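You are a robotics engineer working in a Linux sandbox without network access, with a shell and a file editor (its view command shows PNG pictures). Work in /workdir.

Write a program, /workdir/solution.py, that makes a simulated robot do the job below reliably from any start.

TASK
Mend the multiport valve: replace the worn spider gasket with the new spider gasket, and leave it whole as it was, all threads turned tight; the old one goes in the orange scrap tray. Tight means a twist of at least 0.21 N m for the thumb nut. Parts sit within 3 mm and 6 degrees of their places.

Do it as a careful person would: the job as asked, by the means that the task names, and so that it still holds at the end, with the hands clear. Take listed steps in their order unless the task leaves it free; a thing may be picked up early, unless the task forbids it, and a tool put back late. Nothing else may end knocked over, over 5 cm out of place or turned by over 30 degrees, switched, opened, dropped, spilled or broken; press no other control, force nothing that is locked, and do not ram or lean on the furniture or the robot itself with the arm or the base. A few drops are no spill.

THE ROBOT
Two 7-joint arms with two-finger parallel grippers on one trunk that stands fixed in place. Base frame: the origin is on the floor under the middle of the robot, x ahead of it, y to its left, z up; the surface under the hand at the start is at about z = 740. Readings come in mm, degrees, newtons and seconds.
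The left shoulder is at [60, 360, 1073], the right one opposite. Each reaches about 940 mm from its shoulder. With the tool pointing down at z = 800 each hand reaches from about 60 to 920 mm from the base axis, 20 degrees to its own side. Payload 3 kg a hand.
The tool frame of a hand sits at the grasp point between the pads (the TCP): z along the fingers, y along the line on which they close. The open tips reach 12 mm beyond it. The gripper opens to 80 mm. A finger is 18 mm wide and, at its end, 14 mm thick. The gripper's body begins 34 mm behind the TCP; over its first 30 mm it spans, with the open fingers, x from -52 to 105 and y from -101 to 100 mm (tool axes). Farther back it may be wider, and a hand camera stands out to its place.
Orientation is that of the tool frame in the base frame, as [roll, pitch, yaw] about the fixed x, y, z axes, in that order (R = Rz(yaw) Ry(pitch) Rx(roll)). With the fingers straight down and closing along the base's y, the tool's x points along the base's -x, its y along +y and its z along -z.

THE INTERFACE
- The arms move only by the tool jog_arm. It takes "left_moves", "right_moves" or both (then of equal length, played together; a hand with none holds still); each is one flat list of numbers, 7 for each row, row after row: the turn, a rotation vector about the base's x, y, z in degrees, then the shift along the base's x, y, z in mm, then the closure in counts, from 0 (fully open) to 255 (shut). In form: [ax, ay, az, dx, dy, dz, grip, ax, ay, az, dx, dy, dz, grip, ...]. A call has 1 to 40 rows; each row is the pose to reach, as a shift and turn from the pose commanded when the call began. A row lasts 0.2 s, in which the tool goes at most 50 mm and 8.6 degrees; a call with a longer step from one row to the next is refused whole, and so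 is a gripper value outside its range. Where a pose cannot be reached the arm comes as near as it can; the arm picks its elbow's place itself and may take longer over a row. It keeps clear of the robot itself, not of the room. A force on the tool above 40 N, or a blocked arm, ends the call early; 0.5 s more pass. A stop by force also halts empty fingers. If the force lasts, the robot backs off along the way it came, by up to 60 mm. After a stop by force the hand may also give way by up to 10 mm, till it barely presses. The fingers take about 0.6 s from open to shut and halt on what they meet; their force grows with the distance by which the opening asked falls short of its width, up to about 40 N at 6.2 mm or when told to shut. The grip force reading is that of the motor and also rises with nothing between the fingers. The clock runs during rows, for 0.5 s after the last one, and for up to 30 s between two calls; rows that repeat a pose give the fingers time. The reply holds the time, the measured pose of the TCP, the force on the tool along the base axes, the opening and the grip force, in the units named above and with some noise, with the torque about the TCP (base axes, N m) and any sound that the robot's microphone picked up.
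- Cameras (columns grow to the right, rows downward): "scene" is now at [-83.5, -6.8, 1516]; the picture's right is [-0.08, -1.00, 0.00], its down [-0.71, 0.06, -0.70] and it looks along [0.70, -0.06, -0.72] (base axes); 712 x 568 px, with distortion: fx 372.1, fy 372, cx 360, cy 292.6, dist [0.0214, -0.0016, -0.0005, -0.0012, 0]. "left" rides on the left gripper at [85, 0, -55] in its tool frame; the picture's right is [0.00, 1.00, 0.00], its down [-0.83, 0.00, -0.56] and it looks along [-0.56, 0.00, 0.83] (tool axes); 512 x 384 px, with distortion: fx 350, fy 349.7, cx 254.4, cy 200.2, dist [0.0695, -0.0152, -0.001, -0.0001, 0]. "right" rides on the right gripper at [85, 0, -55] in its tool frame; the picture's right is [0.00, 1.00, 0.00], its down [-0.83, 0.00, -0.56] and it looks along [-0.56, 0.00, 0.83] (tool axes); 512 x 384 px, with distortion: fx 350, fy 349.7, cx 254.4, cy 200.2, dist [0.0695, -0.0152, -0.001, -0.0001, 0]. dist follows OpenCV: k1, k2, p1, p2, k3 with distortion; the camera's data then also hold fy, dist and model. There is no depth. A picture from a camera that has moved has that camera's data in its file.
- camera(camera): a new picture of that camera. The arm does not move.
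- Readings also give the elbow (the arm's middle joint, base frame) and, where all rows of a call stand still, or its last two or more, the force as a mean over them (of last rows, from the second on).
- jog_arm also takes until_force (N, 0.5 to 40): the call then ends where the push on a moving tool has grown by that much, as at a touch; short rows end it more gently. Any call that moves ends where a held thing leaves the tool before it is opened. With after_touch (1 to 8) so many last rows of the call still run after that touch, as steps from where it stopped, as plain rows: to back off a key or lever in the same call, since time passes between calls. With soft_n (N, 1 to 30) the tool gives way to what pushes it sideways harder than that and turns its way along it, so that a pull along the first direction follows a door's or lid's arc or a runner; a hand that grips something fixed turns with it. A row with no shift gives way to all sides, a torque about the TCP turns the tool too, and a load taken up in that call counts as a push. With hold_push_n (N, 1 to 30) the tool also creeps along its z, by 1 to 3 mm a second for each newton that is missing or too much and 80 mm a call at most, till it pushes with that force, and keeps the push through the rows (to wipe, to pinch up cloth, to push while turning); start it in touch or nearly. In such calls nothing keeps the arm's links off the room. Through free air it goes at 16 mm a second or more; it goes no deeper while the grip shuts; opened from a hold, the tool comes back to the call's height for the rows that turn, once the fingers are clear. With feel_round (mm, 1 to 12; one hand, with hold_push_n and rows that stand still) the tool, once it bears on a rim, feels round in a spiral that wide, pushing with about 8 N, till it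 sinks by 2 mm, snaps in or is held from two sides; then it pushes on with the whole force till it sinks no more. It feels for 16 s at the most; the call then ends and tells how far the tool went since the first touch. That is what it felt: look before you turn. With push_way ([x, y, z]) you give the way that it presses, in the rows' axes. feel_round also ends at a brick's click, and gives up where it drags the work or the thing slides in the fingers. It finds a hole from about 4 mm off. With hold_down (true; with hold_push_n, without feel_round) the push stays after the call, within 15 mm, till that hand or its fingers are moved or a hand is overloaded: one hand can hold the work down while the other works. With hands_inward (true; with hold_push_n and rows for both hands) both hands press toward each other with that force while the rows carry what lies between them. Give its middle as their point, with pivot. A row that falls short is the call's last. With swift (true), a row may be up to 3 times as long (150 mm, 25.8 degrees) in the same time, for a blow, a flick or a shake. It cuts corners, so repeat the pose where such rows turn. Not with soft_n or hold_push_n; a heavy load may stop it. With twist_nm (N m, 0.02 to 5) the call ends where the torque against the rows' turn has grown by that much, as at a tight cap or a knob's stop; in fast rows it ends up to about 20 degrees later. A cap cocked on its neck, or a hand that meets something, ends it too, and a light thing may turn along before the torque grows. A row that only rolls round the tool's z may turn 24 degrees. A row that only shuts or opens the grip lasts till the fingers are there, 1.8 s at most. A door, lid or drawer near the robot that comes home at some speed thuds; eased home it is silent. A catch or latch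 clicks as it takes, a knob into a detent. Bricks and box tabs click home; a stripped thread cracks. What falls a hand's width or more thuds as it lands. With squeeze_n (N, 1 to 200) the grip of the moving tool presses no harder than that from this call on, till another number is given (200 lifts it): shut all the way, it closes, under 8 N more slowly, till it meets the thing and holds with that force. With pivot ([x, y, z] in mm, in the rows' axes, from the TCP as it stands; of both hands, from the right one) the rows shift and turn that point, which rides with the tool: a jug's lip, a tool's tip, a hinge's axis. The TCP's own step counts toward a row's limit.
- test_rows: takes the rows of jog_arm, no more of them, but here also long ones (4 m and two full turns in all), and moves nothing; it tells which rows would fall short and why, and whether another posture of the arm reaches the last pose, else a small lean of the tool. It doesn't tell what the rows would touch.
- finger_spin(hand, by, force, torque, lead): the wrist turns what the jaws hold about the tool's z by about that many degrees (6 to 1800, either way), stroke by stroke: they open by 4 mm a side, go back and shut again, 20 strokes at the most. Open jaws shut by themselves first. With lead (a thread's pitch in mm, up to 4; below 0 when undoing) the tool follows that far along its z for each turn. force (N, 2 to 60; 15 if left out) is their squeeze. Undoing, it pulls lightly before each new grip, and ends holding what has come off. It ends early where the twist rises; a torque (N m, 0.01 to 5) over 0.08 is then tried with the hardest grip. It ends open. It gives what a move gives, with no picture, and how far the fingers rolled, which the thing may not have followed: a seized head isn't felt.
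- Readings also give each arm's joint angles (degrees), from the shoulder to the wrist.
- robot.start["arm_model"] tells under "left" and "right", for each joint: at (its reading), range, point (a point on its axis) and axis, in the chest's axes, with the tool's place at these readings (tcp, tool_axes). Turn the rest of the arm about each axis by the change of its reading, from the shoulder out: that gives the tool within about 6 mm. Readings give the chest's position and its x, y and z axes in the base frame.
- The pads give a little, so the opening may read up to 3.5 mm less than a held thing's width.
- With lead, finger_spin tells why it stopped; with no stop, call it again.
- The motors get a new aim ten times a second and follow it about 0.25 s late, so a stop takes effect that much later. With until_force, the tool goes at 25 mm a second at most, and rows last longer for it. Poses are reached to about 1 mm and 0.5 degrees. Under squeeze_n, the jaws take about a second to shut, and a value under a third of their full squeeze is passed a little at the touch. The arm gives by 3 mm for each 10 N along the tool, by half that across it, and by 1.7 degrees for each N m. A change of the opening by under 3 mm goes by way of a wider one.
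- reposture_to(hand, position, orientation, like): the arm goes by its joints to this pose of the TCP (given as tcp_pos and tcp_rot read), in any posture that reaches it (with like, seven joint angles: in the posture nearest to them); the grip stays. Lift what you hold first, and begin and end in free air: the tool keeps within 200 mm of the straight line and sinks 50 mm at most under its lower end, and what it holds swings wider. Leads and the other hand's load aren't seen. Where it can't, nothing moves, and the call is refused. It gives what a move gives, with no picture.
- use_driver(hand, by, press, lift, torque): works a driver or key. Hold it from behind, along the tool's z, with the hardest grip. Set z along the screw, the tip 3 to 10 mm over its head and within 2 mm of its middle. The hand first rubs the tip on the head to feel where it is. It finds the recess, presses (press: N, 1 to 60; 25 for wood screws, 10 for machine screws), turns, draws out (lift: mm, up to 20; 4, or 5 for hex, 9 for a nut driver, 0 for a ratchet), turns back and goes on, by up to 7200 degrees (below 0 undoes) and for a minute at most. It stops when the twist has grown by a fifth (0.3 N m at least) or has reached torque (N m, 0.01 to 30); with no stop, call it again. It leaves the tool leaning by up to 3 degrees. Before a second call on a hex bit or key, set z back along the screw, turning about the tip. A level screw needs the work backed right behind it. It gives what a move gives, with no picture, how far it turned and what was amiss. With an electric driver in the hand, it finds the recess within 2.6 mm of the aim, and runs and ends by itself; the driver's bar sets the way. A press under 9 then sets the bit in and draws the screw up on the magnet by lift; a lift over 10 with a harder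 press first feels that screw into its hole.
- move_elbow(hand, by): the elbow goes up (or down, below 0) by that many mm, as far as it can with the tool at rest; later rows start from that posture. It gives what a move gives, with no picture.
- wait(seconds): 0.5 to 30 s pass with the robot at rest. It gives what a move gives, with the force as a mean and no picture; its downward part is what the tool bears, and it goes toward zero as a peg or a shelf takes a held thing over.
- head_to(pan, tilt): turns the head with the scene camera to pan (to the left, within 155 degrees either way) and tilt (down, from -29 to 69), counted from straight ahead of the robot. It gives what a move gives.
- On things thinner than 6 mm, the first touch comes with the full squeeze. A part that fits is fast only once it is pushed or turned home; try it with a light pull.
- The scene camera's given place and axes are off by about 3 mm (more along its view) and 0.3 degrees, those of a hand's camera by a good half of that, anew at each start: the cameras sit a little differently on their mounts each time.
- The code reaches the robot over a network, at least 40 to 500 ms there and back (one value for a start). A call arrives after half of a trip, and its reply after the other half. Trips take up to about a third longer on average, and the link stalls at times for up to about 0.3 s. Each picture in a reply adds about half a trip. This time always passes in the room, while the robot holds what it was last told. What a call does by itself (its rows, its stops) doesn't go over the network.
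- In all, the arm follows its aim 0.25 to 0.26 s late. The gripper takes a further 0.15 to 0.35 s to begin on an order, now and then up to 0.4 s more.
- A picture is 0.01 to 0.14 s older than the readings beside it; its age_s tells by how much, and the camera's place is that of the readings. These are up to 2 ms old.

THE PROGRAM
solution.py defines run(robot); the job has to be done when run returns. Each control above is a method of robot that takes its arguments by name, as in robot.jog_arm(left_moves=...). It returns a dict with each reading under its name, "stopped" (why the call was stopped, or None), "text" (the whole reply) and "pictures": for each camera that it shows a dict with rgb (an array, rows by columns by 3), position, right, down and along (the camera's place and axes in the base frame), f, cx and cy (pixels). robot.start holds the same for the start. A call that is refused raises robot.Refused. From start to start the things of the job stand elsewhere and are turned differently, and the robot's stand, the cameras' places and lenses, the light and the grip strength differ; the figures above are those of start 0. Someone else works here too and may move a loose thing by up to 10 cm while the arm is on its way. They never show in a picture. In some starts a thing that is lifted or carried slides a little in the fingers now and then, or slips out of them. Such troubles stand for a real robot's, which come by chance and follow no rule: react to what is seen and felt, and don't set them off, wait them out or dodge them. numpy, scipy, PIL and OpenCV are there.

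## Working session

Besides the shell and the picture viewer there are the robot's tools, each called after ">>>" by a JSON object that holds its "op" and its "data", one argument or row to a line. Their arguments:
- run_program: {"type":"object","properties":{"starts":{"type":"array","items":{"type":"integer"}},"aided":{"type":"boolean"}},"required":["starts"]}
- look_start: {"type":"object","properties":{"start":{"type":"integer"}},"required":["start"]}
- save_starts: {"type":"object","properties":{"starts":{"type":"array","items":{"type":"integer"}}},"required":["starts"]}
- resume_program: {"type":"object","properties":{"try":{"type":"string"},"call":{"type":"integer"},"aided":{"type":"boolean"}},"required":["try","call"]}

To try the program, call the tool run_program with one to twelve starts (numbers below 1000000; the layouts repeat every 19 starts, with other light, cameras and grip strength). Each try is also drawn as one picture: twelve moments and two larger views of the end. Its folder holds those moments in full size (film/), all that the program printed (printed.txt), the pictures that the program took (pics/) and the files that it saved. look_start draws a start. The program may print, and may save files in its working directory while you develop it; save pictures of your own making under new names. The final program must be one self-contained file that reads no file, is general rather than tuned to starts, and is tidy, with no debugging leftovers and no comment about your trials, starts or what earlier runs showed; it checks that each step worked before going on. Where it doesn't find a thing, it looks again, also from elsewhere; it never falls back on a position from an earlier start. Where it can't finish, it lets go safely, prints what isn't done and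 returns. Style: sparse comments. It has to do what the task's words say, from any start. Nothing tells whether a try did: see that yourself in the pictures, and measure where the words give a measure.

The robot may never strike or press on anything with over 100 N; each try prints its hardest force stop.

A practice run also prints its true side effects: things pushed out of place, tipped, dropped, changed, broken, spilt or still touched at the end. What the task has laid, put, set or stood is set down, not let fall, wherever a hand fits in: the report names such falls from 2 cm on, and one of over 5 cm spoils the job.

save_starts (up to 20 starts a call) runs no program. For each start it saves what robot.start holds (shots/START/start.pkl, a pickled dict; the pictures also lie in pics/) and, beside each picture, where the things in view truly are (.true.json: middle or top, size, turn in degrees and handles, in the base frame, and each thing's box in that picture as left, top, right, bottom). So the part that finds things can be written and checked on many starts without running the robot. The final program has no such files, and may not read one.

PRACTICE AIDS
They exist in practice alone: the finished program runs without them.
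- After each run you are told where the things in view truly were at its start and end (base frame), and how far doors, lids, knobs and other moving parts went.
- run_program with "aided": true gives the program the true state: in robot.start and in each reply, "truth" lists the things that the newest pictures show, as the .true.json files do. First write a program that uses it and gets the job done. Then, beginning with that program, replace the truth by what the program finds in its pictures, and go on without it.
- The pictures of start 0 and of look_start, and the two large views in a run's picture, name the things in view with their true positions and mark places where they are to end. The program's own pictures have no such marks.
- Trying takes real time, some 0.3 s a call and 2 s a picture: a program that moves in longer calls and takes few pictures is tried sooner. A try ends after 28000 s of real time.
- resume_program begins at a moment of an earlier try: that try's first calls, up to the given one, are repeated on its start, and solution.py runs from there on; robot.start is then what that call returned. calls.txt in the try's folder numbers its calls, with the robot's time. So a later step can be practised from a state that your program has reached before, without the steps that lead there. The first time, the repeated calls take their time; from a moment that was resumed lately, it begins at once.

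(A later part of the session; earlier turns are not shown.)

```bash
cd /workdir; cat src/b_vis.py src/d_arm.py
```

```text
# ---------------------------------------------------------------- outlines

class Wall:
    """An upright wall from z0 to z1 (None: that edge is left out); the cue is higher inside it."""

    def __init__(self, points, normals, z0, z1, cue):
        self.points, self.normals = (np.c_[np.asarray(v, float), np.zeros(len(v))] for v in (points, normals))
        self.along, self.z0, self.z1, self.cue = np.cross(UP, self.normals), z0, z1, cue

    def outline(self, eye):
        """Points on its silhouette, with the way along it and the way out."""
        faces = ((eye[:2] - self.points[:, :2]) * self.normals[:, :2]).sum(1) > 0
        rows = []
        for z, outward in ((self.z0, -1), (self.z1, 1)):
            if z is not None:
                shown = faces != ((eye[2] - z) * outward > 0)
                rows.append(np.hstack([self.points + UP * z, self.along, self.normals + UP * outward / 20])[shown])
        return np.vstack(rows)


class Rod:
    """The two flanks of an upright cylinder."""

    def __init__(self, r, z0, z1, cue):
        self.r, self.z, self.cue = r, np.linspace(z0, z1, 10), cue

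    def outline(self, eye):
        toward = np.degrees(np.arctan2(eye[1], eye[0]))
        aside = np.degrees(np.arccos(min(1.0, self.r / max(flat(eye), 1e-6))))
        N = np.repeat([polar(1, toward + s * aside) for s in (-1, 1)], len(self.z), 0)
        return np.hstack([N * self.r + np.outer(np.tile(self.z, 2), UP), np.tile(UP, (len(N), 1)), N])


class Under:
    """A shape that is partly hidden by a disc of radius r at height z."""

    def __init__(self, shape, r, z):
        self.shape, self.r, self.z, self.cue = shape, r, z, shape.cue

    def outline(self, eye):
        rows = self.shape.outline(eye)
        P = rows[:, :3]
        through = P + (eye - P) * (self.z - P[:, 2:]) / np.maximum(eye[2] - P[:, 2:], 1e-3)
        return rows[np.linalg.norm(through[:, :2], axis=1) > self.r]


class Line:
    """A straight edge of a sheet."""

    def __init__(self, a, b, normal, cue):
        along = np.subtract(b, a) / np.linalg.norm(np.subtract(b, a))
        self.rows, self.cue = np.array([[*p, *along, *normal] for p in np.linspace(a, b, 40)]), cue

    def outline(self, eye):
        return self.rows


def arc(r, z0, z1, cue, centre=(0, 0, 0), span=(0, 360), inward=False, gap=3.0):
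    count = max(2, int(np.radians(span[1] - span[0]) * r / gap))
    a = np.radians(span[0] + (np.arange(count) + 0.5) / count * (span[1] - span[0]))
    N = np.c_[np.cos(a), np.sin(a)]
    return Wall(N * r + centre[:2], -N if inward else N, z0, z1, cue)


def sides(corners, z0, z1, cue, turn=0.0, gap=3.0):
    """Straight walls through the corners, with the inside on their left."""
    corners = np.asarray(corners, float) @ pose_at(0, turn)[:2, :2].T
    points, normals = [], []
    for a, b in zip(corners, corners[1:]):
        length = flat(b - a)
        count = max(1, int(length / gap))
        points += [a + (b - a) * (i + 0.5) / count for i in range(count)]
        normals += [np.array([b[1] - a[1], a[0] - b[0]]) / length] * count
    return Wall(points, normals, z0, z1, cue)


def bar(x0, x1, half, z0, z1, cue, turn=0.0, gap=3.0):
    return [sides([(x0, -half), (x1, -half)], z0, z1, cue, turn, gap),
            sides([(x1, half), (x0, half)], z0, z1, cue, turn, gap)]


def trace(model, pose, eye, project):
    """For each cue: the points of a model's outline, where they are projected to and the way out there."""
    eye = apply(inv(pose), eye)
    for cue in sorted({shape.cue for shape in model}):
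        P, along, out = np.hsplit(np.vstack([shape.outline(eye) for shape in model if shape.cue == cue]), 3)
        uv, along, out = np.vsplit(project(apply(pose, np.vstack([P, P + along / 5, P + out / 5]))), 3)
        n = (along - uv)[:, ::-1] * (1, -1)
        n *= (np.sign(((out - uv) * n).sum(1)) / (np.linalg.norm(n, axis=1) + 1e-9))[:, None]
        yield cue, P, uv, n


# ---------------------------------------------------------------- pictures

def camera_pose(picture):
    T = pose_at(picture['position'])
    u, _, vt = np.linalg.svd(np.array([picture[k] for k in ('right', 'down', 'along')], float).T)
    T[:3, :3] = u @ vt
    return T


class View:
    """A picture. mount is the correction to its camera's place, shared by that camera's pictures."""

    def __init__(self, picture, mount, tool=None, opening=80.0):
        self.rgb = cv2.GaussianBlur(np.asarray(picture['rgb'], np.float32), (0, 0), 0.7)
        self.given = camera_pose(picture)
        self.focal = np.array([picture['f'], picture.get('fy', picture['f'])], float)
        self.centre = np.array([picture['cx'], picture['cy']], float)
        self.dist = np.asarray(picture.get('dist', np.zeros(5)), float)
        self.mount, self.tool, self.cues = mount, tool, {}
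        self.clear = np.zeros(self.rgb.shape[:2], np.uint8)
        self.clear[3:-3, 3:-3] = 1
        if tool is not None:
            for s in (-1, 1):
                finger = [(x, s * (opening / 2 + y), z) for x in (-10, 10)
                          for y, z in ((-1.5, 13), (15, 13), (15, -4), (-1.5, -30), (34, -30))]
                hull = cv2.convexHull(self.project(apply(tool, finger)).round().astype(np.int32))
                cv2.fillConvexPoly(self.clear, hull, 0)

    @property
    def camera(self):
        return self.given @ nudge(self.mount)

    def project(self, P, camera=None):
        q = apply(inv(self.camera if camera is None else camera), P)
        x, y = np.clip(q[..., :2] / np.maximum(q[..., 2:], 1.0), -1.6, 1.6).T
        k1, k2, p1, p2, k3 = self.dist
        r2 = x * x + y * y
        k = 1 + r2 * (k1 + r2 * (k2 + r2 * k3))
        return np.stack([x * k + 2 * p1 * x * y + p2 * (r2 + 2 * x * x),
                         y * k + 2 * p2 * x * y + p1 * (r2 + 2 * y * y)]).T * self.focal + self.centre

    def cue(self, name):
        if name not in self.cues:
            r, g, b = np.moveaxis(self.rgb, 2, 0)
            total = r + g + b + 30
            self.cues[name] = {
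                'red': lambda: (r - g) / total * 1.5,
                'blue': lambda: (b - np.maximum(r, g)) / total * 1.5,
                'azure': lambda: cv2.morphologyEx(self.cue('blue').clip(0.09), cv2.MORPH_OPEN, np.ones((5, 5))),
                'cool': lambda: (b - r) / total * 1.5,
                'warm': lambda: (r - b) / total * 1.5,
                'pale': lambda: np.sqrt(b / 255),
                'light': lambda: np.log(total) / 2,
                'dim': lambda: -np.log(r + 10) / 2,
            }[name]()
        return self.cues[name]

    def sample(self, image, uv):
        return map_coordinates(image, [uv[..., 1], uv[..., 0]], order=1, mode='nearest')

    def sees(self, uv):
        return map_coordinates(self.clear, [uv[..., 1], uv[..., 0]], order=0, mode='constant') > 0

    def overhead(self, name, centre, half, cell):
        """The cue on the level plane through centre, and where it is seen; x runs along the rows."""
        ticks = np.arange(-int(half / cell), int(half / cell) + 1) * cell
        x, y = np.meshgrid(ticks, ticks)
        uv = self.project(np.c_[x.ravel(), y.ravel(), np.zeros(x.size)] + centre).reshape(x.shape + (2,))
        return self.sample(self.cue(name), uv).astype(np.float32), self.sees(uv)


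def edges(view, model, pose, reach):
    """Model points, their normals in the picture and the edges found within reach pixels."""
    steps = np.arange(-reach - 1, reach + 1.01, 0.5)
    near = np.arange(-2.5, 2.51, 0.5)
    found = []
    for cue, P, uv, n in trace(model, pose, view.camera[:3, 3], view.project):
        seen = view.sees(uv + 3 * n) & view.sees(uv - 3 * n)
        P, uv, n, each = P[seen], uv[seen], n[seen], np.arange(seen.sum())
        line = uv[:, None] + steps[:, None] * n[:, None]
        profile = view.sample(view.cue(cue), line)
        drop = (profile[:, :-4] - profile[:, 4:]) * view.sees(line[:, 2:-2])
        i = np.argmax(drop * (1 - 0.5 * (steps[2:-2] / reach) ** 2), 1)
        strength = ((drop[each, i] - 0.025) / 0.04).clip(0, 1)
        # The cue picks the edge; the plain colour step places it without bias.
        line = line[each, i + 2][:, None] + near[:, None] * n[:, None]
        colour = np.dstack([view.sample(view.rgb[..., k], line) for k in range(3)])
        level = (colour * (colour[:, :1] - colour[:, -1:])).sum(2)
        drop = level[:, :-2] - level[:, 2:]
        i = drop[:, 1:-1].argmax(1) + 1
        a, b, c = (drop[each, i + k] for k in (-1, 0, 1))
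        rest = 0.25 * ((a - c) / np.minimum(a - 2 * b + c, -1e-6)).clip(-1, 1)
        found.append(np.c_[P, n, line[each, i + 1] + rest[:, None] * n, strength])
    return np.vstack(found)


def misses(view, pose, found):
    return ((view.project(apply(pose, found[:, :3])) - found[:, 5:7]) * found[:, 3:5]).sum(1)


def agreement(view, model, pose):
    """The share of a model's outline that a view bears out; little of it may be out of sight."""
    found = edges(view, model, pose, 2.5)
    whole = sum(len(P) for _, P, _, _ in trace(model, pose, view.camera[:3, 3], view.project))
    return np.sum((np.abs(misses(view, pose, found)) < 1.3) & (found[:, 7] > 0.5)) / max(len(found), 0.8 * whole)


def fit(views, model, pose, slack, frame=None, mounts=(), reaches=(10, 6, 4, 2.5, 2.5)):
    """The pose that lays the model on the edges in the views, and the share of it that agrees.

    slack is the expected error along and about the axes of frame; mounts are refined as well.
    """
    frame = pose if frame is None else frame
    spread = np.concatenate([slack] + [[1.8, 1.8, 1.8, 0.18, 0.18, 0.18]] * len(mounts))
    x = np.concatenate([np.zeros(6)] + list(mounts))

    def moved(v):
        for i, mount in enumerate(mounts):
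            mount[:] = v[6 * i + 6:6 * i + 12]
        return frame @ nudge(v[:6]) @ inv(frame) @ pose

    def errors(v):
        T = moved(v)
        return np.concatenate([misses(view, T, e) for view, e in zip(views, found)])

    for reach in reaches:
        found = [edges(view, model, moved(x), reach) for view in views]
        strength = np.concatenate([e[:, 7] for e in found])
        if len(strength) < 12:
            return moved(x), 0.0
        r = errors(x)
        J = np.array([errors(x + 1e-3 * d) - r for d in np.eye(len(x))]).T / 1e-3
        step = np.zeros(len(x))
        for scale in np.geomspace(reach / 2, max(0.6, reach / 5), 8):
            w = strength / (1 + ((r + J @ step) / scale) ** 2) ** 2
            step = -np.linalg.solve(J.T @ (J * w[:, None]) + np.diag(spread ** -2.0), J.T @ (w * r) + x / spread ** 2)
        x = x + step
    return moved(x), float(np.mean((np.abs(errors(x)) < 1.3) & (strength > 0.5)))


def search(view, model, guesses, radius, cell=1.5, count=1):
    """Shifts the guesses, which lie at one place, on the level by up to radius; gives the best matches."""
    eye = view.camera[:3, 3]
    points = np.vstack([P for _, P, _, _ in trace(model, guesses[0], eye, view.project)])
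    level = apply(guesses[0], points)[:, 2].mean()
    centre = np.array([*guesses[0][:2, 3], level])

    def on_level(P):
        return (eye + (P - eye) * ((level - eye[2]) / np.minimum(P[:, 2:] - eye[2], -1)) - centre)[:, :2] / cell

    size = int((np.linalg.norm(points[:, :2], axis=1).max() + 30) / cell)
    slopes = {}
    for cue in {shape.cue for shape in model}:
        image, seen = view.overhead(cue, centre, (int(radius / cell) + size + 0.5) * cell, cell)
        image = cv2.GaussianBlur(image, (0, 0), 1.0)
        g = np.dstack([cv2.Sobel(image, cv2.CV_32F, 1, 0), cv2.Sobel(image, cv2.CV_32F, 0, 1)]) / 8
        g *= (cv2.erode(seen.astype(np.uint8), np.ones((3, 3))) / (np.linalg.norm(g, axis=2) + 0.03))[..., None]
        slopes[cue] = g.astype(np.float32)
    best, which = -1.0, 0
    for k, guess in enumerate(guesses):
        score, total = 0, 0
        for cue, _, at, n in trace(model, guess, eye, on_level):
            stamp = np.zeros((2 * size + 1, 2 * size + 1, 2), np.float32)
            np.add.at(stamp, tuple((at.round().astype(int) + size).clip(0, 2 * size).T[::-1]), -n)
            score, total = score + cv2.matchTemplate(slopes[cue], stamp, cv2.TM_CCORR), total + len(n)
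        best, which = np.maximum(best, score / total), np.where(score / total > best, k, which)
    matches = []
    for _ in range(count):
        j, i = np.unravel_index(best.argmax(), best.shape)
        shift = (np.array([i, j]) - best.shape[0] // 2) * cell
        matches.append((pose_at([*shift, 0]) @ guesses[which[j, i]], float(best[j, i])))
        cv2.circle(best, (int(i), int(j)), int(20 / cell), -1, -1)
    return matches


# ---------------------------------------------------------------- arms

HAND = np.array([(x, y, z) for y in np.linspace(-101, 101, 19) for x, z in ((-20, -34.5), (0, -34.5), (20, -34.5),
                                                                           (-32, -60), (32, -60))]
                + [(x, y, z) for x, z in ((-53, -43), (-37, -43), (70, -47), (88, -47), (106, -47))
                   for y in (-14, 0, 14)]
                + [polar(46, a, z) for a in range(0, 360, 30) for z in range(-200, -99, 25)])


def fingers(jaws):
    return np.array([(x, s * (jaws / 2 + y), z) for x in (-9, 9) for s in (-1, 1)
                     for y, z in ((0, 12), (14, 12), (16, -8), (30, -28))])


class Mishap(Exception):
    """A step has not worked."""


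class Impasse(Exception):
    """Trying again would not help."""


class Arm:
    """One arm. It keeps the commanded place, yaw and lean; the yaw is not wrapped."""

    def __init__(self, robot, side):
        self.robot, self.side = robot, side
        self.sign = 1 if side == 'left' else -1
        self.shoulder = np.array([60.0, 360.0 * self.sign, 1073.0])
        self.mount = np.zeros(6)
        self.reply = robot.start
        self.jaws, self.load = 80.0, None
        self.eye = inv(self.tool) @ camera_pose(robot.start['pictures'][side])
        self.home, self.posture = self.tool, self.reading('joint angles')
        self.sync()

    def reading(self, name):
        return np.array(self.reply[f'{self.side}_{name}'], float)

    @property
    def tool(self):
        T = pose_at(self.reading('tcp_pos'))
        T[:3, :3] = Rotation.from_euler('xyz', self.reading('tcp_rot'), degrees=True).as_matrix()
        return T

    @property
    def opening(self):
        return float(self.reading('grip_width'))

    @property
    def is_wound_up(self):
        return abs(self.reading('joint angles')[0]) > 90

    @property
    def bulk(self):
        """Points on the hand and on its load, in the tool frame."""
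        if self.load is None:
            return np.vstack([HAND, fingers(80), fingers(20)])
        return np.vstack([HAND, fingers(self.load.width), apply(inv(self.load.grip), self.load.hull)])

    def bearing(self, p):
        return np.degrees(np.arctan2(p[1] - self.shoulder[1], p[0] - self.shoulder[0]))

    def yaw_range(self, p):
        """The yaws that the wrist allows with the fingers down."""
        return self.bearing(p) + np.array([-195.0, 103.0] if self.sign > 0 else [-103.0, 195.0])

    def spare(self, T):
        """How much reach is left at a tool pose."""
        d = T[:3, 3] - self.shoulder
        along = d @ T[:3, 2]
        return 716 - np.hypot(np.sqrt(max(d @ d - along ** 2, 0)) - 88, along - 207)

    def aim(self, T):
        """A tool pose as place, yaw and lean."""
        middle = self.yaw_range(T[:3, 3]).mean()
        return T[:3, 3].copy(), middle + wrap(yaw_of(T) - middle), lean_of(T)

    def ease(self, T):
        """How far a tool pose is inside the arm's reach and the wrist's range, and how unhandy it is."""
        p, yaw, lean = self.aim(T)
        low, high = self.yaw_range(p)
        handy = self.bearing(p) - (180 * self.sign if lean < -15 else 0)
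        spare = self.spare(T)
        return min(spare - 1.5, yaw - low, high - yaw), abs(yaw - handy) / 15 + 2 * max(0, 12 - spare)

    def sync(self):
        self.p, yaw, self.lean = self.aim(self.tool)
        near = self.bearing(self.p) + self.sign * self.reading('joint angles')[6]
        self.yaw, self.turn = near + wrap(yaw - near), self.tool[:3, :3]

    def encode(self, rows):
        numbers, last = [], np.zeros(3)
        for p, yaw, lean, jaws in rows:
            v = Rotation.from_matrix(tool_at(0, yaw, lean)[:3, :3] @ self.turn.T).as_rotvec(degrees=True)
            other = v * (1 - 360 / max(np.linalg.norm(v), 1e-6))
            last = min(v, other, key=lambda u: np.linalg.norm(u - last))
            numbers += [*last, *(p - self.p), np.clip(255 * (1 - jaws / 80), 0, 255)]
        return {f'{self.side}_moves': [float(x) for x in numbers]}

    def play(self, rows, **options):
        """Runs rows of (place, yaw, lean, jaws); tells whether they ran without a stop."""
        for i in range(0, len(rows), 40):
            self.reply = self.robot.jog_arm(**self.encode(rows[i:i + 40]), **options)
            p, self.yaw, self.lean, self.jaws = rows[i:i + 40][-1]
            self.p, self.turn = np.array(p, float), tool_at(0, self.yaw, self.lean)[:3, :3]
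            stopped = bool(self.reply['stopped'])
            if stopped or 'out of reach' in self.reply['text'] or 'hold_push_n' in options:
                self.sync()
            if self.load and self.opening < 3:
                raise Mishap(f'the {self.unload().name} has slipped out')
            if stopped:
                return False
        return True

    def unload(self):
        part, self.load = self.load, None
        part.pose = self.tool @ inv(part.grip)
        return part

    def leg(self, rows, p=None, yaw=None, lean=None, jaws=None, step=45.0, turn=8.0, rest=0):
        """rows, followed by a straight leg and some rows at rest."""
        start = rows[-1] if rows else (self.p, self.yaw, self.lean, self.jaws)
        end = [old if new is None else new for old, new in zip(start, (p, yaw, lean, jaws))]
        shift, swing, tip = np.asarray(end[0], float) - start[0], end[1] - start[1], end[2] - start[2]
        n = max(1, int(np.ceil(max(np.linalg.norm(shift) / step, np.hypot(swing, tip) / turn) - 1e-6)))
        return rows + [(start[0] + shift * f, start[1] + swing * f, start[2] + tip * f, end[3])
                       for f in [(i + 1) / n for i in range(n)] + [1.0] * rest]

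    def go(self, p=None, yaw=None, lean=None, jaws=None, step=45.0, turn=8.0, rest=0, **options):
        return self.play(self.leg([], p, yaw, lean, jaws, step, turn, rest), **options)

    def rises(self, top, **options):
        """Goes up to a point; tells whether the hand has really got there."""
        return self.go(top, **options) and self.tool[2, 3] > top[2] - 3

    def set_jaws(self, jaws):
        self.play(self.leg(self.leg([]), jaws=min(jaws, 80)))

    def unwind(self):
        position, orientation = self.reading('tcp_pos').tolist(), self.reading('tcp_rot').tolist()
        self.reply = self.robot.reposture_to(hand=self.side, position=position, orientation=orientation,
                                             like=self.posture.tolist())
        self.sync()

    def reaches(self, way):
        rows = []
        for point in way:
            rows = self.leg(rows, point[:3], *point[3:], step=200, turn=30)
        return 'fall short' not in self.robot.test_rows(**self.encode(rows))['text']

    def settle(self, T):
        """Corrects the measured pose of the tool to T."""
        for _ in range(2):
            miss = inv(T) @ self.tool
            self.sync()
            if np.linalg.norm(miss[:3, 3]) < 0.7 and max(tilt_of(miss), abs(yaw_of(miss))) < 0.45:
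                return
            self.go(*self.aim(T), step=15, rest=1)

    def snap(self):
        picture = self.robot.camera(camera=self.side)['pictures'][self.side]
        return View(picture, self.mount, camera_pose(picture) @ inv(self.eye), self.opening)

    def viewpoint(self, target, distance, yaw, lean=0.0):
        return tool_at(target - apply(tool_at(0, yaw, lean) @ self.eye, UP * distance), yaw, lean)
```

```bash
cd /workdir; cat dev/proxy.py dev/tail.py dev/x3.py dev/ev.sh dev/off.py dev/w35.py dev/w37.py dev/t.py
```

```text
# ---- practice logging (not part of the program)
_log=open('log.txt','w',buffering=1)
np.set_printoptions(precision=2,suppress=True,linewidth=220)
def log(*a): _log.write(' '.join(str(x) for x in a)+'\n')
def show(T): return 'None' if T is None else f'{T[:3,3]} yaw {yaw_of(T):.1f} tilt {tilt_of(T):.1f}'
class Proxy:
    def __init__(s,r): s._r=r; s.start=r.start; s.Refused=r.Refused; s.n=0; s.truth=r.start.get('truth',[]); s.t=0; s.w=None
    def __getattr__(s,name):
        f=getattr(s._r,name)
        def call(**kw):
            try: rep=f(**kw)
            except s.Refused as e:
                log('REFUSED',name,e); raise
            s.n+=1
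            if name=='test_rows':
                log(f'#{s.n} test_rows',rep['text'][:200]); return rep
            s.t=rep.get('time',s.t)
            sides=[d for d in ('left','right') if d+'_moves' in kw or d in (kw.get('camera'),kw.get('hand'))]
            opt={k:(len(v)//7 if k.endswith('moves') else v) for k,v in kw.items()}
            line=f"#{s.n} {s.t:.1f} {name[:3]} "+','.join(f'{k[:7]}={v}' for k,v in opt.items())
            for d in sides:
                if name!='camera': line+=f" p{rep[d+'_tcp_pos']} r{rep[d+'_tcp_rot']} F{rep[d+'_wrist_force']} Mz{rep[d+'_moment'][2]} w{rep[d+'_grip_width']} g{rep[d+'_grasp_force']} J{[round(j) for j in rep[d+'_joint angles'][:3]]} j7 {rep[d+'_joint angles'][6]}".replace(', ',' ')
            log(line)
            if 'left_grip_width' in rep: s.w={d:rep[d+'_grip_width'] for d in ('left','right')}
            ex=[l for l in rep['text'].split('\n') if l.strip() and not l.startswith(('left_','right_','time','chest','head pan','stops so far','left joints allow','right joints allow'))]
            if ex and name!='camera': log('     >>',' | '.join(ex)[:170])
            if name=='camera' and 'truth' in rep:
                s.truth=rep['truth']
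                import json
                open('truth.txt','a').write(json.dumps({'n':s.n,'truth':rep['truth'],'w':s.w})+'\n')
            return rep
        return call
    def tell(s,*names):
        for o in s.truth:
            if any(n in o['name'] for n in names) and 'centre' in o: log('   T',o['name'],o['centre'],'yaw',o['yaw'],'tilt',o['tilt'],o['foot_top_z'])
import traceback,functools,pickle,json
_run=run
def _tell(robot,part,pose=None):
    key={'thumb':'thumb nut','worn':'worn','new':'new spider','scrap':'orange'}.get(part.name.split()[0],part.name)
    pose=part.pose if pose is None else pose
    c=[o for o in robot.truth if key in o['name'] and 'centre' in o]
    if not c or pose is None: return ''
    off={'handle':(-36,0,12),'cover':(16,0,23.5),'rotor':(0,0,42),'thumb':(0,0,17),'scrap':(0,0,12.5)}.get(part.name.split()[0],(0,0,3.5))
    e=apply(pose,off); o=min(c,key=lambda o:np.linalg.norm(e-o['centre']))
    return f" | est-true {e-o['centre']} dyaw {wrap(yaw_of(pose)-o['yaw']-90,part.symmetry):.1f} true {o['centre']} yaw {o['yaw']+90} tilt {o['tilt']}"
def _wrap(cls,name,after=None):
    f=getattr(cls,name)
    @functools.wraps(f)
    def g(self,*a,**k):
        names=[x.name for x in a if isinstance(x,Thing)]
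        if after is None: log('==',name,*names)
        try: r=f(self,*a,**k)
        except (Mishap,Impasse) as m:
            if not getattr(m,'logged',0): log('!! MISHAP in',name,m); m.logged=1
            raise
        if after: after(self,r,*a)
        return r
    setattr(cls,name,g)
for n in ('take_off','put_on','scrap','take','seat','set_down','unscrew','screw','rescue','lay','free_hand','find'): _wrap(Job,n)
_wrap(Job,'calibrate',lambda s,r,arm,*a: log('-- calibrate',arm.side,show(r),'q',round(_q[-1],2),'mount',json.dumps(list(arm.mount))))
_wrap(Job,'locate',lambda s,r,arm,t,*a: log('-- locate',t.name,show(t.pose),_tell(s.robot,t)))
_wrap(Job,'find',lambda s,r,t: log('-- found',t.name,show(t.pose),'axis',t.pose[:3,2],_tell(s.robot,t)))
_wrap(Job,'reach_for',lambda s,r,t: log('-- reach_for',t.name,show(t.pose),'q',np.round(_q[-2:],2),_tell(s.robot,t)))
_wrap(Job,'vacancy',lambda s,r,t: log('-- vacancy',t.name,show(r)))
_wrap(Job,'stands_twist',lambda s,r,arm,t,*a: log('-- twist',r,t.turned))
_wrap(Job,'first_reached',lambda s,r,arm,o: log('-- option',arm.side,r and (round(r[0]),arm.aim(r[1]),len(r)>2 and (r[2],lean_of(r[3])))))
def _regard(s,r,arm):
    t=arm.load; nom=t.nominal; D=inv(t.grip)@nom
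    log('-- regard',t.name,'slide',D[:3,3],Rotation.from_matrix(D[:3,:3]).as_rotvec(degrees=True),'q',np.round(_q[-8:],2),_tell(s.robot,t,arm.tool@inv(t.grip)))
_wrap(Job,'regard',_regard)
_wrap(Job,'choose_grip',lambda s,r,t: setattr(t,'nominal',t.grip))
_wrap(Job,'sink',lambda s,r,arm,t,T: log('-- sink',t.name,r,'off',arm.tool[:3,3]-T[:3,3]))
_wrap(Job,'spot',lambda s,r,v,t,g: log('-- spot',t.name,show(r),'q',np.round(_q[-4:],2)))
_wrap(Part,'lies_at',lambda s,r,g: log('-- lies_at',s.name,r,show(inv(g)@s.pose),'q',round(_q[-1],2),_tell(_robot[0],s)))
_fit=fit; _q=[0]; _robot=[]
def fit(*a,**k):
    r=_fit(*a,**k); _q.append(r[1]); return r
_ff=fit_freely
def fit_freely(views,part,pose):
    r=_ff(views,part,pose)
    if len(views)>1: log('   pair',part.middle(r[0]),f'tilt {tilt_of(r[0]):.0f} q {r[1]:.2f}')
    return r
_si=sightings
def sightings(*a):
    r=sorted(_si(*a),key=lambda m:-m[1]); log('-- sightings',*[f'{a[1].middle(T).round()} t{tilt_of(T):.0f} q{q:.2f};' for T,q in r[:5]]); return r
_print=print
def print(*a): _print(*a); log('PRINT',*a)
def run(robot):
    _robot.append(Proxy(robot))
    try: _run(_robot[0])
    except Exception:
        log(traceback.format_exc()); raise

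# checkpoints
import io,base64,zlib
RESUME=None
class _P(pickle.Pickler):
    def persistent_id(s,o):
        if isinstance(o,Proxy): return 'robot'
        if isinstance(o,type) and o.__name__ in globals() and o.__module__==Job.__module__: return 'C'+o.__name__
def _dump(job):
    for a in (job.left,job.right): a.reply={k:v for k,v in a.reply.items() if k not in('pictures','arm_model')}
    d=dict(job.__dict__); d['steps']=[(f.__name__,p) for f,p in job.steps]
    with open(f'state{job.robot.n}.pkl','wb') as f: _P(f).dump(d)
def _load(job,data):
    class U(pickle.Unpickler):
        def persistent_load(s,k): return job.robot if k=='robot' else globals()[k[1:]]
    job.__dict__.update(U(io.BytesIO(data)).load()); job.steps=[(getattr(job,f),p) for f,p in job.steps]
_persist,_prepare,_init=Job.persist,Job.prepare,Job.__init__
def _pe(s,tries,action,*a):
    if action.__name__=='attempt': log('== CHECKPOINT',14-len(s.steps),'call',s.robot.n); _dump(s)
    return _persist(s,tries,action,*a)
def _prep(s):
    if RESUME is None: _prepare(s)
def _in(s,robot):
    if RESUME is None: return _init(s,robot)
    s.robot=robot; robot.n=RESUME[0]; _load(s,zlib.decompress(base64.b64decode(RESUME[1])))
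Job.persist,Job.prepare,Job.__init__=_pe,_prep,_in

# practice only: let go of the load now and then, to exercise the recovery
_play=Arm.play; _rng=[]; _dropped={}
RATE=0.007; SEED=5
def _pl(self,rows,**options):
    if not _rng: _rng.append(np.random.default_rng([SEED,int(abs(self.robot.start['left_tcp_pos'][0])*10)]))
    rng=_rng[0]; part=self.load
    if part and 'hold_push_n' not in options and _dropped.get(part.name,0)<2 and rng.random()<RATE*len(rows):
        k=int(rng.integers(len(rows))); _dropped[part.name]=_dropped.get(part.name,0)+1
        log('** FUMBLE',part.name,'row',k,'of',len(rows),'at',rows[min(k+2,len(rows)-1)][0],options)
        cut=rows[:k]+[(p,y,l,part.width+7) for p,y,l,_ in rows[k:k+3]]
        rest=rows[k+3:] or rows[-1:]; rows=cut+[cut[-1]]*3+[(*cut[-1][:3],0)]*2
        self.load=None
        ok=_play(self,rows,**options)
        if not ok: _play(self,self.leg([],jaws=0,rest=2))
        self.load=part
        if self.opening<0.5*part.width: raise Mishap(f'the {self.unload().name} has slipped out')
        log('** still held'); return ok and _play(self,rest,**options)
    return _play(self,rows,**options)
Arm.play=_pl
#!/bin/bash
grep -v '^#\|^     >>\|   pair' /workdir/runs/$1/log.txt | grep "MISHAP\|DROP\|FUMBLE\|found\|option\|RECOV\|still held${2:+\|$2}" | sed 's/np.float64//g;s/array//g;s/\(\.[0-9]\)[0-9]\{4,\}\(e-[0-9]*\)\?/\1/g;s/  */ /g' | uniq | cut -c1-190
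import sys,pickle,glob,json,time,io
import numpy as np
np.set_printoptions(precision=1,suppress=True,linewidth=200)
for f in sorted(glob.glob('/workdir/src/*.py')): exec(compile(open(f).read(),f,'exec'))
def load(run,call):
    job=Job.__new__(Job); job.robot=None
    class U(pickle.Unpickler):
        def persistent_load(s,k): return None if k=='robot' else globals()[k[1:]]
    job.__dict__.update(U(open(f'/workdir/runs/{run}/state{call}.pkl','rb')).load()); return job
def show(T): return f'{T[:3,3]} yaw {yaw_of(T):.1f} tilt {tilt_of(T):.1f} axis {T[:3,2].round(2).tolist()}'
def posed(p,axis,yaw=0):
    axis=np.array(axis,float); axis/=np.linalg.norm(axis); v=np.cross(UP,axis); a=np.degrees(np.arccos(axis[2]))
    v=v/np.linalg.norm(v)*a if np.linalg.norm(v)>1e-9 else np.array([a,0,0.])
    return nudge([*p,*v])@pose_at(0,yaw)
def trial(job,part,depth=0):
    for arm in job.nearest(part,part.pose[:3,3]):
        t=time.time(); o=sorted(job.pickups(arm,part),key=lambda o:-o[0])
        print(' '*depth,arm.side,len(o),'pickups',round(time.time()-t,1),'s')
        if o: break
    else: return
    for m,T,j,g in o[:3]: print(' '*depth,'   ',round(m),arm.aim(T),'tip',round(lean_of(g)))
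    _,T,_,part.grip=o[0]; arm.p,arm.yaw,arm.lean=arm.aim(raised(T,30)); arm.load=part
    t=time.time(); o=sorted(job.setdowns(arm,part),key=lambda o:-o[0]); print(' '*depth,len(o),'setdowns',round(time.time()-t,1),'s')
    for m,T in o[:2]: print(' '*depth,'   ',round(m),arm.aim(T),show(T@inv(part.grip)))
    arm.load=None
    if o:
        part.pose=o[0][1]@inv(part.grip)
        return tilt_of(part.pose)
exec(open('/workdir/dev/w25.py').read().split('if __name__')[0])
import os
FULL=HAND; OLD=HAND[HAND[:,2]>-90]
def patch(job):
    for t in job.things:
        if isinstance(t,Part): t.radius=t.posts[0][2]; t.balked=[]
    return job
if __name__=='__main__':
  for run in sorted(os.path.basename(r) for r in glob.glob('/workdir/runs/029*')):
    for step in range(14):
        job=patch(state(run,step)); part=job.steps[0][1]; r=[]
        if step>6: part.goal=part.seat
        for HAND in (OLD,FULL):
            m,P,g=job.best_grip(part); x=(round(m,1),round(lean_of(g)))
            if isinstance(part,Nut) and part.fitted: x+=tuple(np.round(job.swing(part.arm,(P@g)[:3,3],lean_of(g))))
            r.append(x)
        if r[0]!=r[1]: print(run,step,part.name,r)
  job=patch(state('030_start503',5)); p=job.rotor; p.fitted=False; p.pose=posed((731.7,-344.2,771.3),(0.03,-0.04,1)); trial(job,p)
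  job=patch(state('030_start507',1)); p=job.nuts[0]; p.fitted=False; p.pose=posed((731,-312.5,749.5),(0.19,0.93,0.31))
  for d in range(3):
      t=trial(job,p,d)
      if t is None or t<20: break
exec(open('/workdir/dev/w35.py').read().split("if __name__==")[0])
import re
def drops():
    for d in sorted(glob.glob('/workdir/runs/02[678]*')+glob.glob('/workdir/runs/03*')):
        if not os.path.exists(d+'/log.txt'): continue
        cp=None; pend=None
        for l in open(d+'/log.txt'):
            if l.startswith('== CHECKPOINT'): cp=int(l.split()[-1])
            m=re.match(r'PRINT Trouble: the (.*) has slipped out',l)
            if m: pend=m[1]
            m=re.match(r'-- found (.*?) \[(.*?)\] yaw (\S+) tilt (\S+) axis \[(.*?)\]',l)
            if m and pend:
                t=re.search(r'true \[.*tilt (\S+)',l)
                T=posed(np.array(m[2].split(),float),np.array(m[5].split(),float),0)
                T=min(turned(T,range(360)),key=lambda P:abs(wrap(yaw_of(P)-float(m[3]))))
                yield os.path.basename(d),cp,pend,T,t and t[1]; pend=None
            if 'is not found' in l and pend: yield os.path.basename(d),cp,pend,None,None; pend=None
if __name__=='__main__':
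  n=0
  for run,cp,name,T,tt in drops():
    n+=1
    if T is None: print(run,name,'NOT FOUND'); continue
    try: job=patch(load(run,cp))
    except Exception as e: print(run,'noload'); continue
    part=job.steps[0][1]; part.pose=T; part.fitted=False
    k=[sum(1 for _ in zip(range(5),job.pickups(a,part))) for a in (job.left,job.right)]
    if sum(k)<3 or name=='handle': print(run,cp,name,(part.middle(T)-job.valve[:3,3]).round(),'tilt',round(tilt_of(T)),tt,k,'V',job.valve[:2,3].round())
  print(n)
import sys,json,glob,os
sys.path.insert(0,'/workdir/dev')
import numpy as np
np.set_printoptions(precision=2,suppress=True,linewidth=200)
for f in sorted(glob.glob('/workdir/src/[a-c]_*.py')): exec(open(f).read())
CAM=np.eye(4); CAM[:3,:3]=np.array([[0,1,0],[-0.8273,0,-0.5618],[-0.5618,0,0.8273]]).T; CAM[:3,3]=[85,0,-55]
def LV(f,mount=None,opening=80):
    c=json.load(open(f.replace('.png','.json'))); c['rgb']=cv2.imread(f)[:,:,::-1].copy()
    mount=np.zeros(6) if mount is None else mount
    v=View(c,mount)
    if 'scene' not in f: v=View(c,mount,v.given@inv(CAM),opening)
    v.raw=c['rgb']; v.name=f
    return v
def show(T): return f'{T[:3,3]} yaw {yaw_of(T):.2f} tilt {tilt_of(T):.2f}'
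def draw(v,items,sc=2,mask=True):
    im=cv2.resize(v.raw[:,:,::-1],None,fx=sc,fy=sc,interpolation=cv2.INTER_CUBIC)
    if mask:
        cs,_=cv2.findContours(cv2.resize(v.clear,None,fx=sc,fy=sc,interpolation=0),cv2.RETR_LIST,cv2.CHAIN_APPROX_NONE); cv2.drawContours(im,cs,-1,(255,0,255),1)
    for model,T in items:
        for s in model:
            P=s.outline(apply(inv(T),v.camera[:3,3]))[:,:3]
            for u in v.project(apply(T,P)):
                cv2.circle(im,tuple(np.round(((u+.5)*sc-.5)*16).astype(int).tolist()),18,(0,255,0),-1,cv2.LINE_AA,4)
    return im if 'scene' in v.name else im[::-1,::-1].copy()
def grid(ims,cols,out='/workdir/dev/m.png'):
    ims=[cv2.resize(i,ims[0].shape[1::-1]) for i in ims]
    while len(ims)%cols: ims.append(np.zeros_like(ims[0]))
    cv2.imwrite(out,np.vstack([np.hstack(ims[i:i+cols]) for i in range(0,len(ims),cols)]))
def top(v,c,half,s=4,gain=1,gridstep=10):
    g=(np.arange(int(2*half*s))+.5)/s-half
    Y,X=np.meshgrid(-g,-g)
    uv=v.project(np.c_[X.ravel()+c[0],Y.ravel()+c[1],np.full(X.size,c[2])]).reshape(X.shape+(2,)).astype(np.float32)
    im=cv2.remap(v.raw[:,:,::-1],uv[...,0],uv[...,1],cv2.INTER_CUBIC)
    im=(im.astype(np.float32)*gain).clip(0,255).astype(np.uint8)
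    if gridstep:
        for a in range(-int(half//gridstep)*gridstep,int(half)+1,gridstep):
            for b in range(-int(half//gridstep)*gridstep,int(half)+1,gridstep):
                cv2.circle(im,(int((half-b)*s),int((half-a)*s)),2 if a==0 or b==0 else 1,(0,255,255),-1)
    return im
import re
def truths(run):
    return {j['n']:j for j in map(json.loads,open(f'/workdir/runs/{run}/truth.txt'))}
def RV(run,n,mounts=None):
    f=glob.glob(f'/workdir/runs/{run}/pics/{n:03d}_*.png')[0]; side=f[:-4].split('_')[-1]
    w=truths(run)[n]['w'].get(side,80) if os.path.exists(f'/workdir/runs/{run}/truth.txt') else 80
    v=LV(f,None if mounts is None else mounts.get(side),w); v.side=side; return v
import functools
@functools.lru_cache(None)
def cams(run):
    ns=[int(l.split()[0]) for l in open(f'/workdir/runs/{run}/calls.txt') if l.split()[-1]=='camera']
    fs=sorted([f for f in glob.glob(f'/workdir/runs/{run}/pics/*.png') if not os.path.basename(f).startswith('000')],key=lambda f:int(os.path.basename(f).split('_')[0]))
    assert len(ns)==len(fs),(len(ns),len(fs))
    return dict(zip(ns,fs))
@functools.lru_cache(None)
def widths(run):
    w={'left':80,'right':80}; out={}
    for l in open(f'/workdir/runs/{run}/log.txt'):
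        m=re.match(r'#(\d+) \S+ jog (left|right).* w([\d.-]+) g',l)
        if m: w[m[2]]=float(m[3])
        m=re.match(r'#(\d+) \S+ cam camera=(\w+)',l)
        if m: out[int(m[1])]=w.get(m[2],80)
    return out
def RV(run,n,mounts=None):
    f=cams(run)[n]; side=f[:-4].split('_')[-1]
    v=LV(f,None if mounts is None else mounts.get(side),widths(run)[n]); v.side=side; return v
VV={0:(680,-110),1:(680,-60),2:(730,-110),3:(680,-110),4:(780,-110),5:(780,40),6:(680,40),7:(730,40),8:(680,-10),9:(730,-110),10:(680,-110),11:(680,-60),12:(780,-60),13:(780,-110),14:(680,-160),15:(730,-110),16:(730,-110),17:(680,40),18:(680,-60)}
def vmodel(rd=69.3,zd=109.6,rn=14.4,z0=116.5,z1=129.8,rc=92.1,an=125):
    return [arc(rd,zd,zd,'pale')]+[arc(rn,z0,z1,'blue',polar(rc,a),gap=2) for a in (0,an,-an)]
@functools.lru_cache(None)
def cal15(s):
    run=f'015_start{s}'; M={'left':np.zeros(6),'right':np.zeros(6)}; V=VV[s]
    vs=[RV(run,n,M) for n in cams(run) if 4<n<34]
    vs=[v for v in vs if np.linalg.norm(v.project(np.array([[*V,850]]))[0]-[256,192])<90]
    T,q=fit(vs,vmodel(),pose_at([*V,740]),[.3,.3,.3,.01,.01,.1],mounts=list(M.values()))
    return M,vs
@functools.lru_cache(None)
def cal0():
    m=np.zeros(6); vs=[LV(f'/workdir/runs/002_start0/pics/{n:03d}_right.png',m) for n in (14,16,19,21)]
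    fit(vs,vmodel(),pose_at([680,-110,740]),[.2,.2,.2,.01,.01,.1],mounts=[m]); return m,vs
def resid(vs,model,T):
    e=np.concatenate([((v.project(apply(T,e[:,:3]))-e[:,5:7])*e[:,3:5]).sum(1) for v in vs for e in [edges(v,model,T,3)]])
    return np.mean(e**2/(e**2+.5))
def tune(model,base,data,slack,iters=3,d=.4,skip=()):
    data=[list(x) for x in data]
    def cost(k):
        out=[]
        for x in data:
            T,q=fit(x[0],model(**k),x[1],slack,reaches=(2.5,)); out.append(resid(x[0],model(**k),T))
        return np.mean(out)
    for it in range(iters):
        for k in base:
            if k in skip: continue
            c=[cost({**base,k:base[k]+e}) for e in (-d,0,d)]
            base[k]=float(base[k]+np.clip(d/2*(c[0]-c[2])/max(c[0]-2*c[1]+c[2],1e-6),-2*d,2*d))
        print({k:round(v,2) for k,v in base.items()},round(cost(base),3))
    return base
def plane(v,T,half,s=4,gain=1,gridstep=10):
    g=(np.arange(int(2*half*s))+.5)/s-half
    Y,X=np.meshgrid(-g,-g)
    uv=v.project(apply(T,np.c_[X.ravel(),Y.ravel(),np.zeros(X.size)])).reshape(X.shape+(2,)).astype(np.float32)
    im=(cv2.remap(v.raw[:,:,::-1],uv[...,0],uv[...,1],cv2.INTER_CUBIC).astype(np.float32)*gain).clip(0,255).astype(np.uint8)
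    for a in range(-int(half//gridstep)*gridstep,int(half)+1,gridstep):
        for b in range(-int(half//gridstep)*gridstep,int(half)+1,gridstep):
            cv2.circle(im,(int((half-b)*s),int((half-a)*s)),2 if a==0 or b==0 else 1,(0,255,255),-1)
    return im
def mounts(run):
    return {l.split()[2]:np.array(json.loads(l.split("mount")[1])) for l in open(f"/workdir/runs/{run}/log.txt") if l.startswith("-- calibrate")}
OFF={'handle':(-36,0,12),'cover':(16,0,23.5),'rotor':(0,0,42),'nut':(0,0,17),'worn':(0,0,3.5),'new':(0,0,3.5)}
def tpose(run,n,key,near=None):
    c=[o for o in truths(run)[n]['truth'] if key in o['name'] and 'centre' in o]
    if near is not None: c.sort(key=lambda o:np.linalg.norm(np.array(o['centre'])-near))
    o=c[0]; return pose_at(o['centre'],o['yaw']+90)@pose_at(-np.array(OFF[key],float))
```

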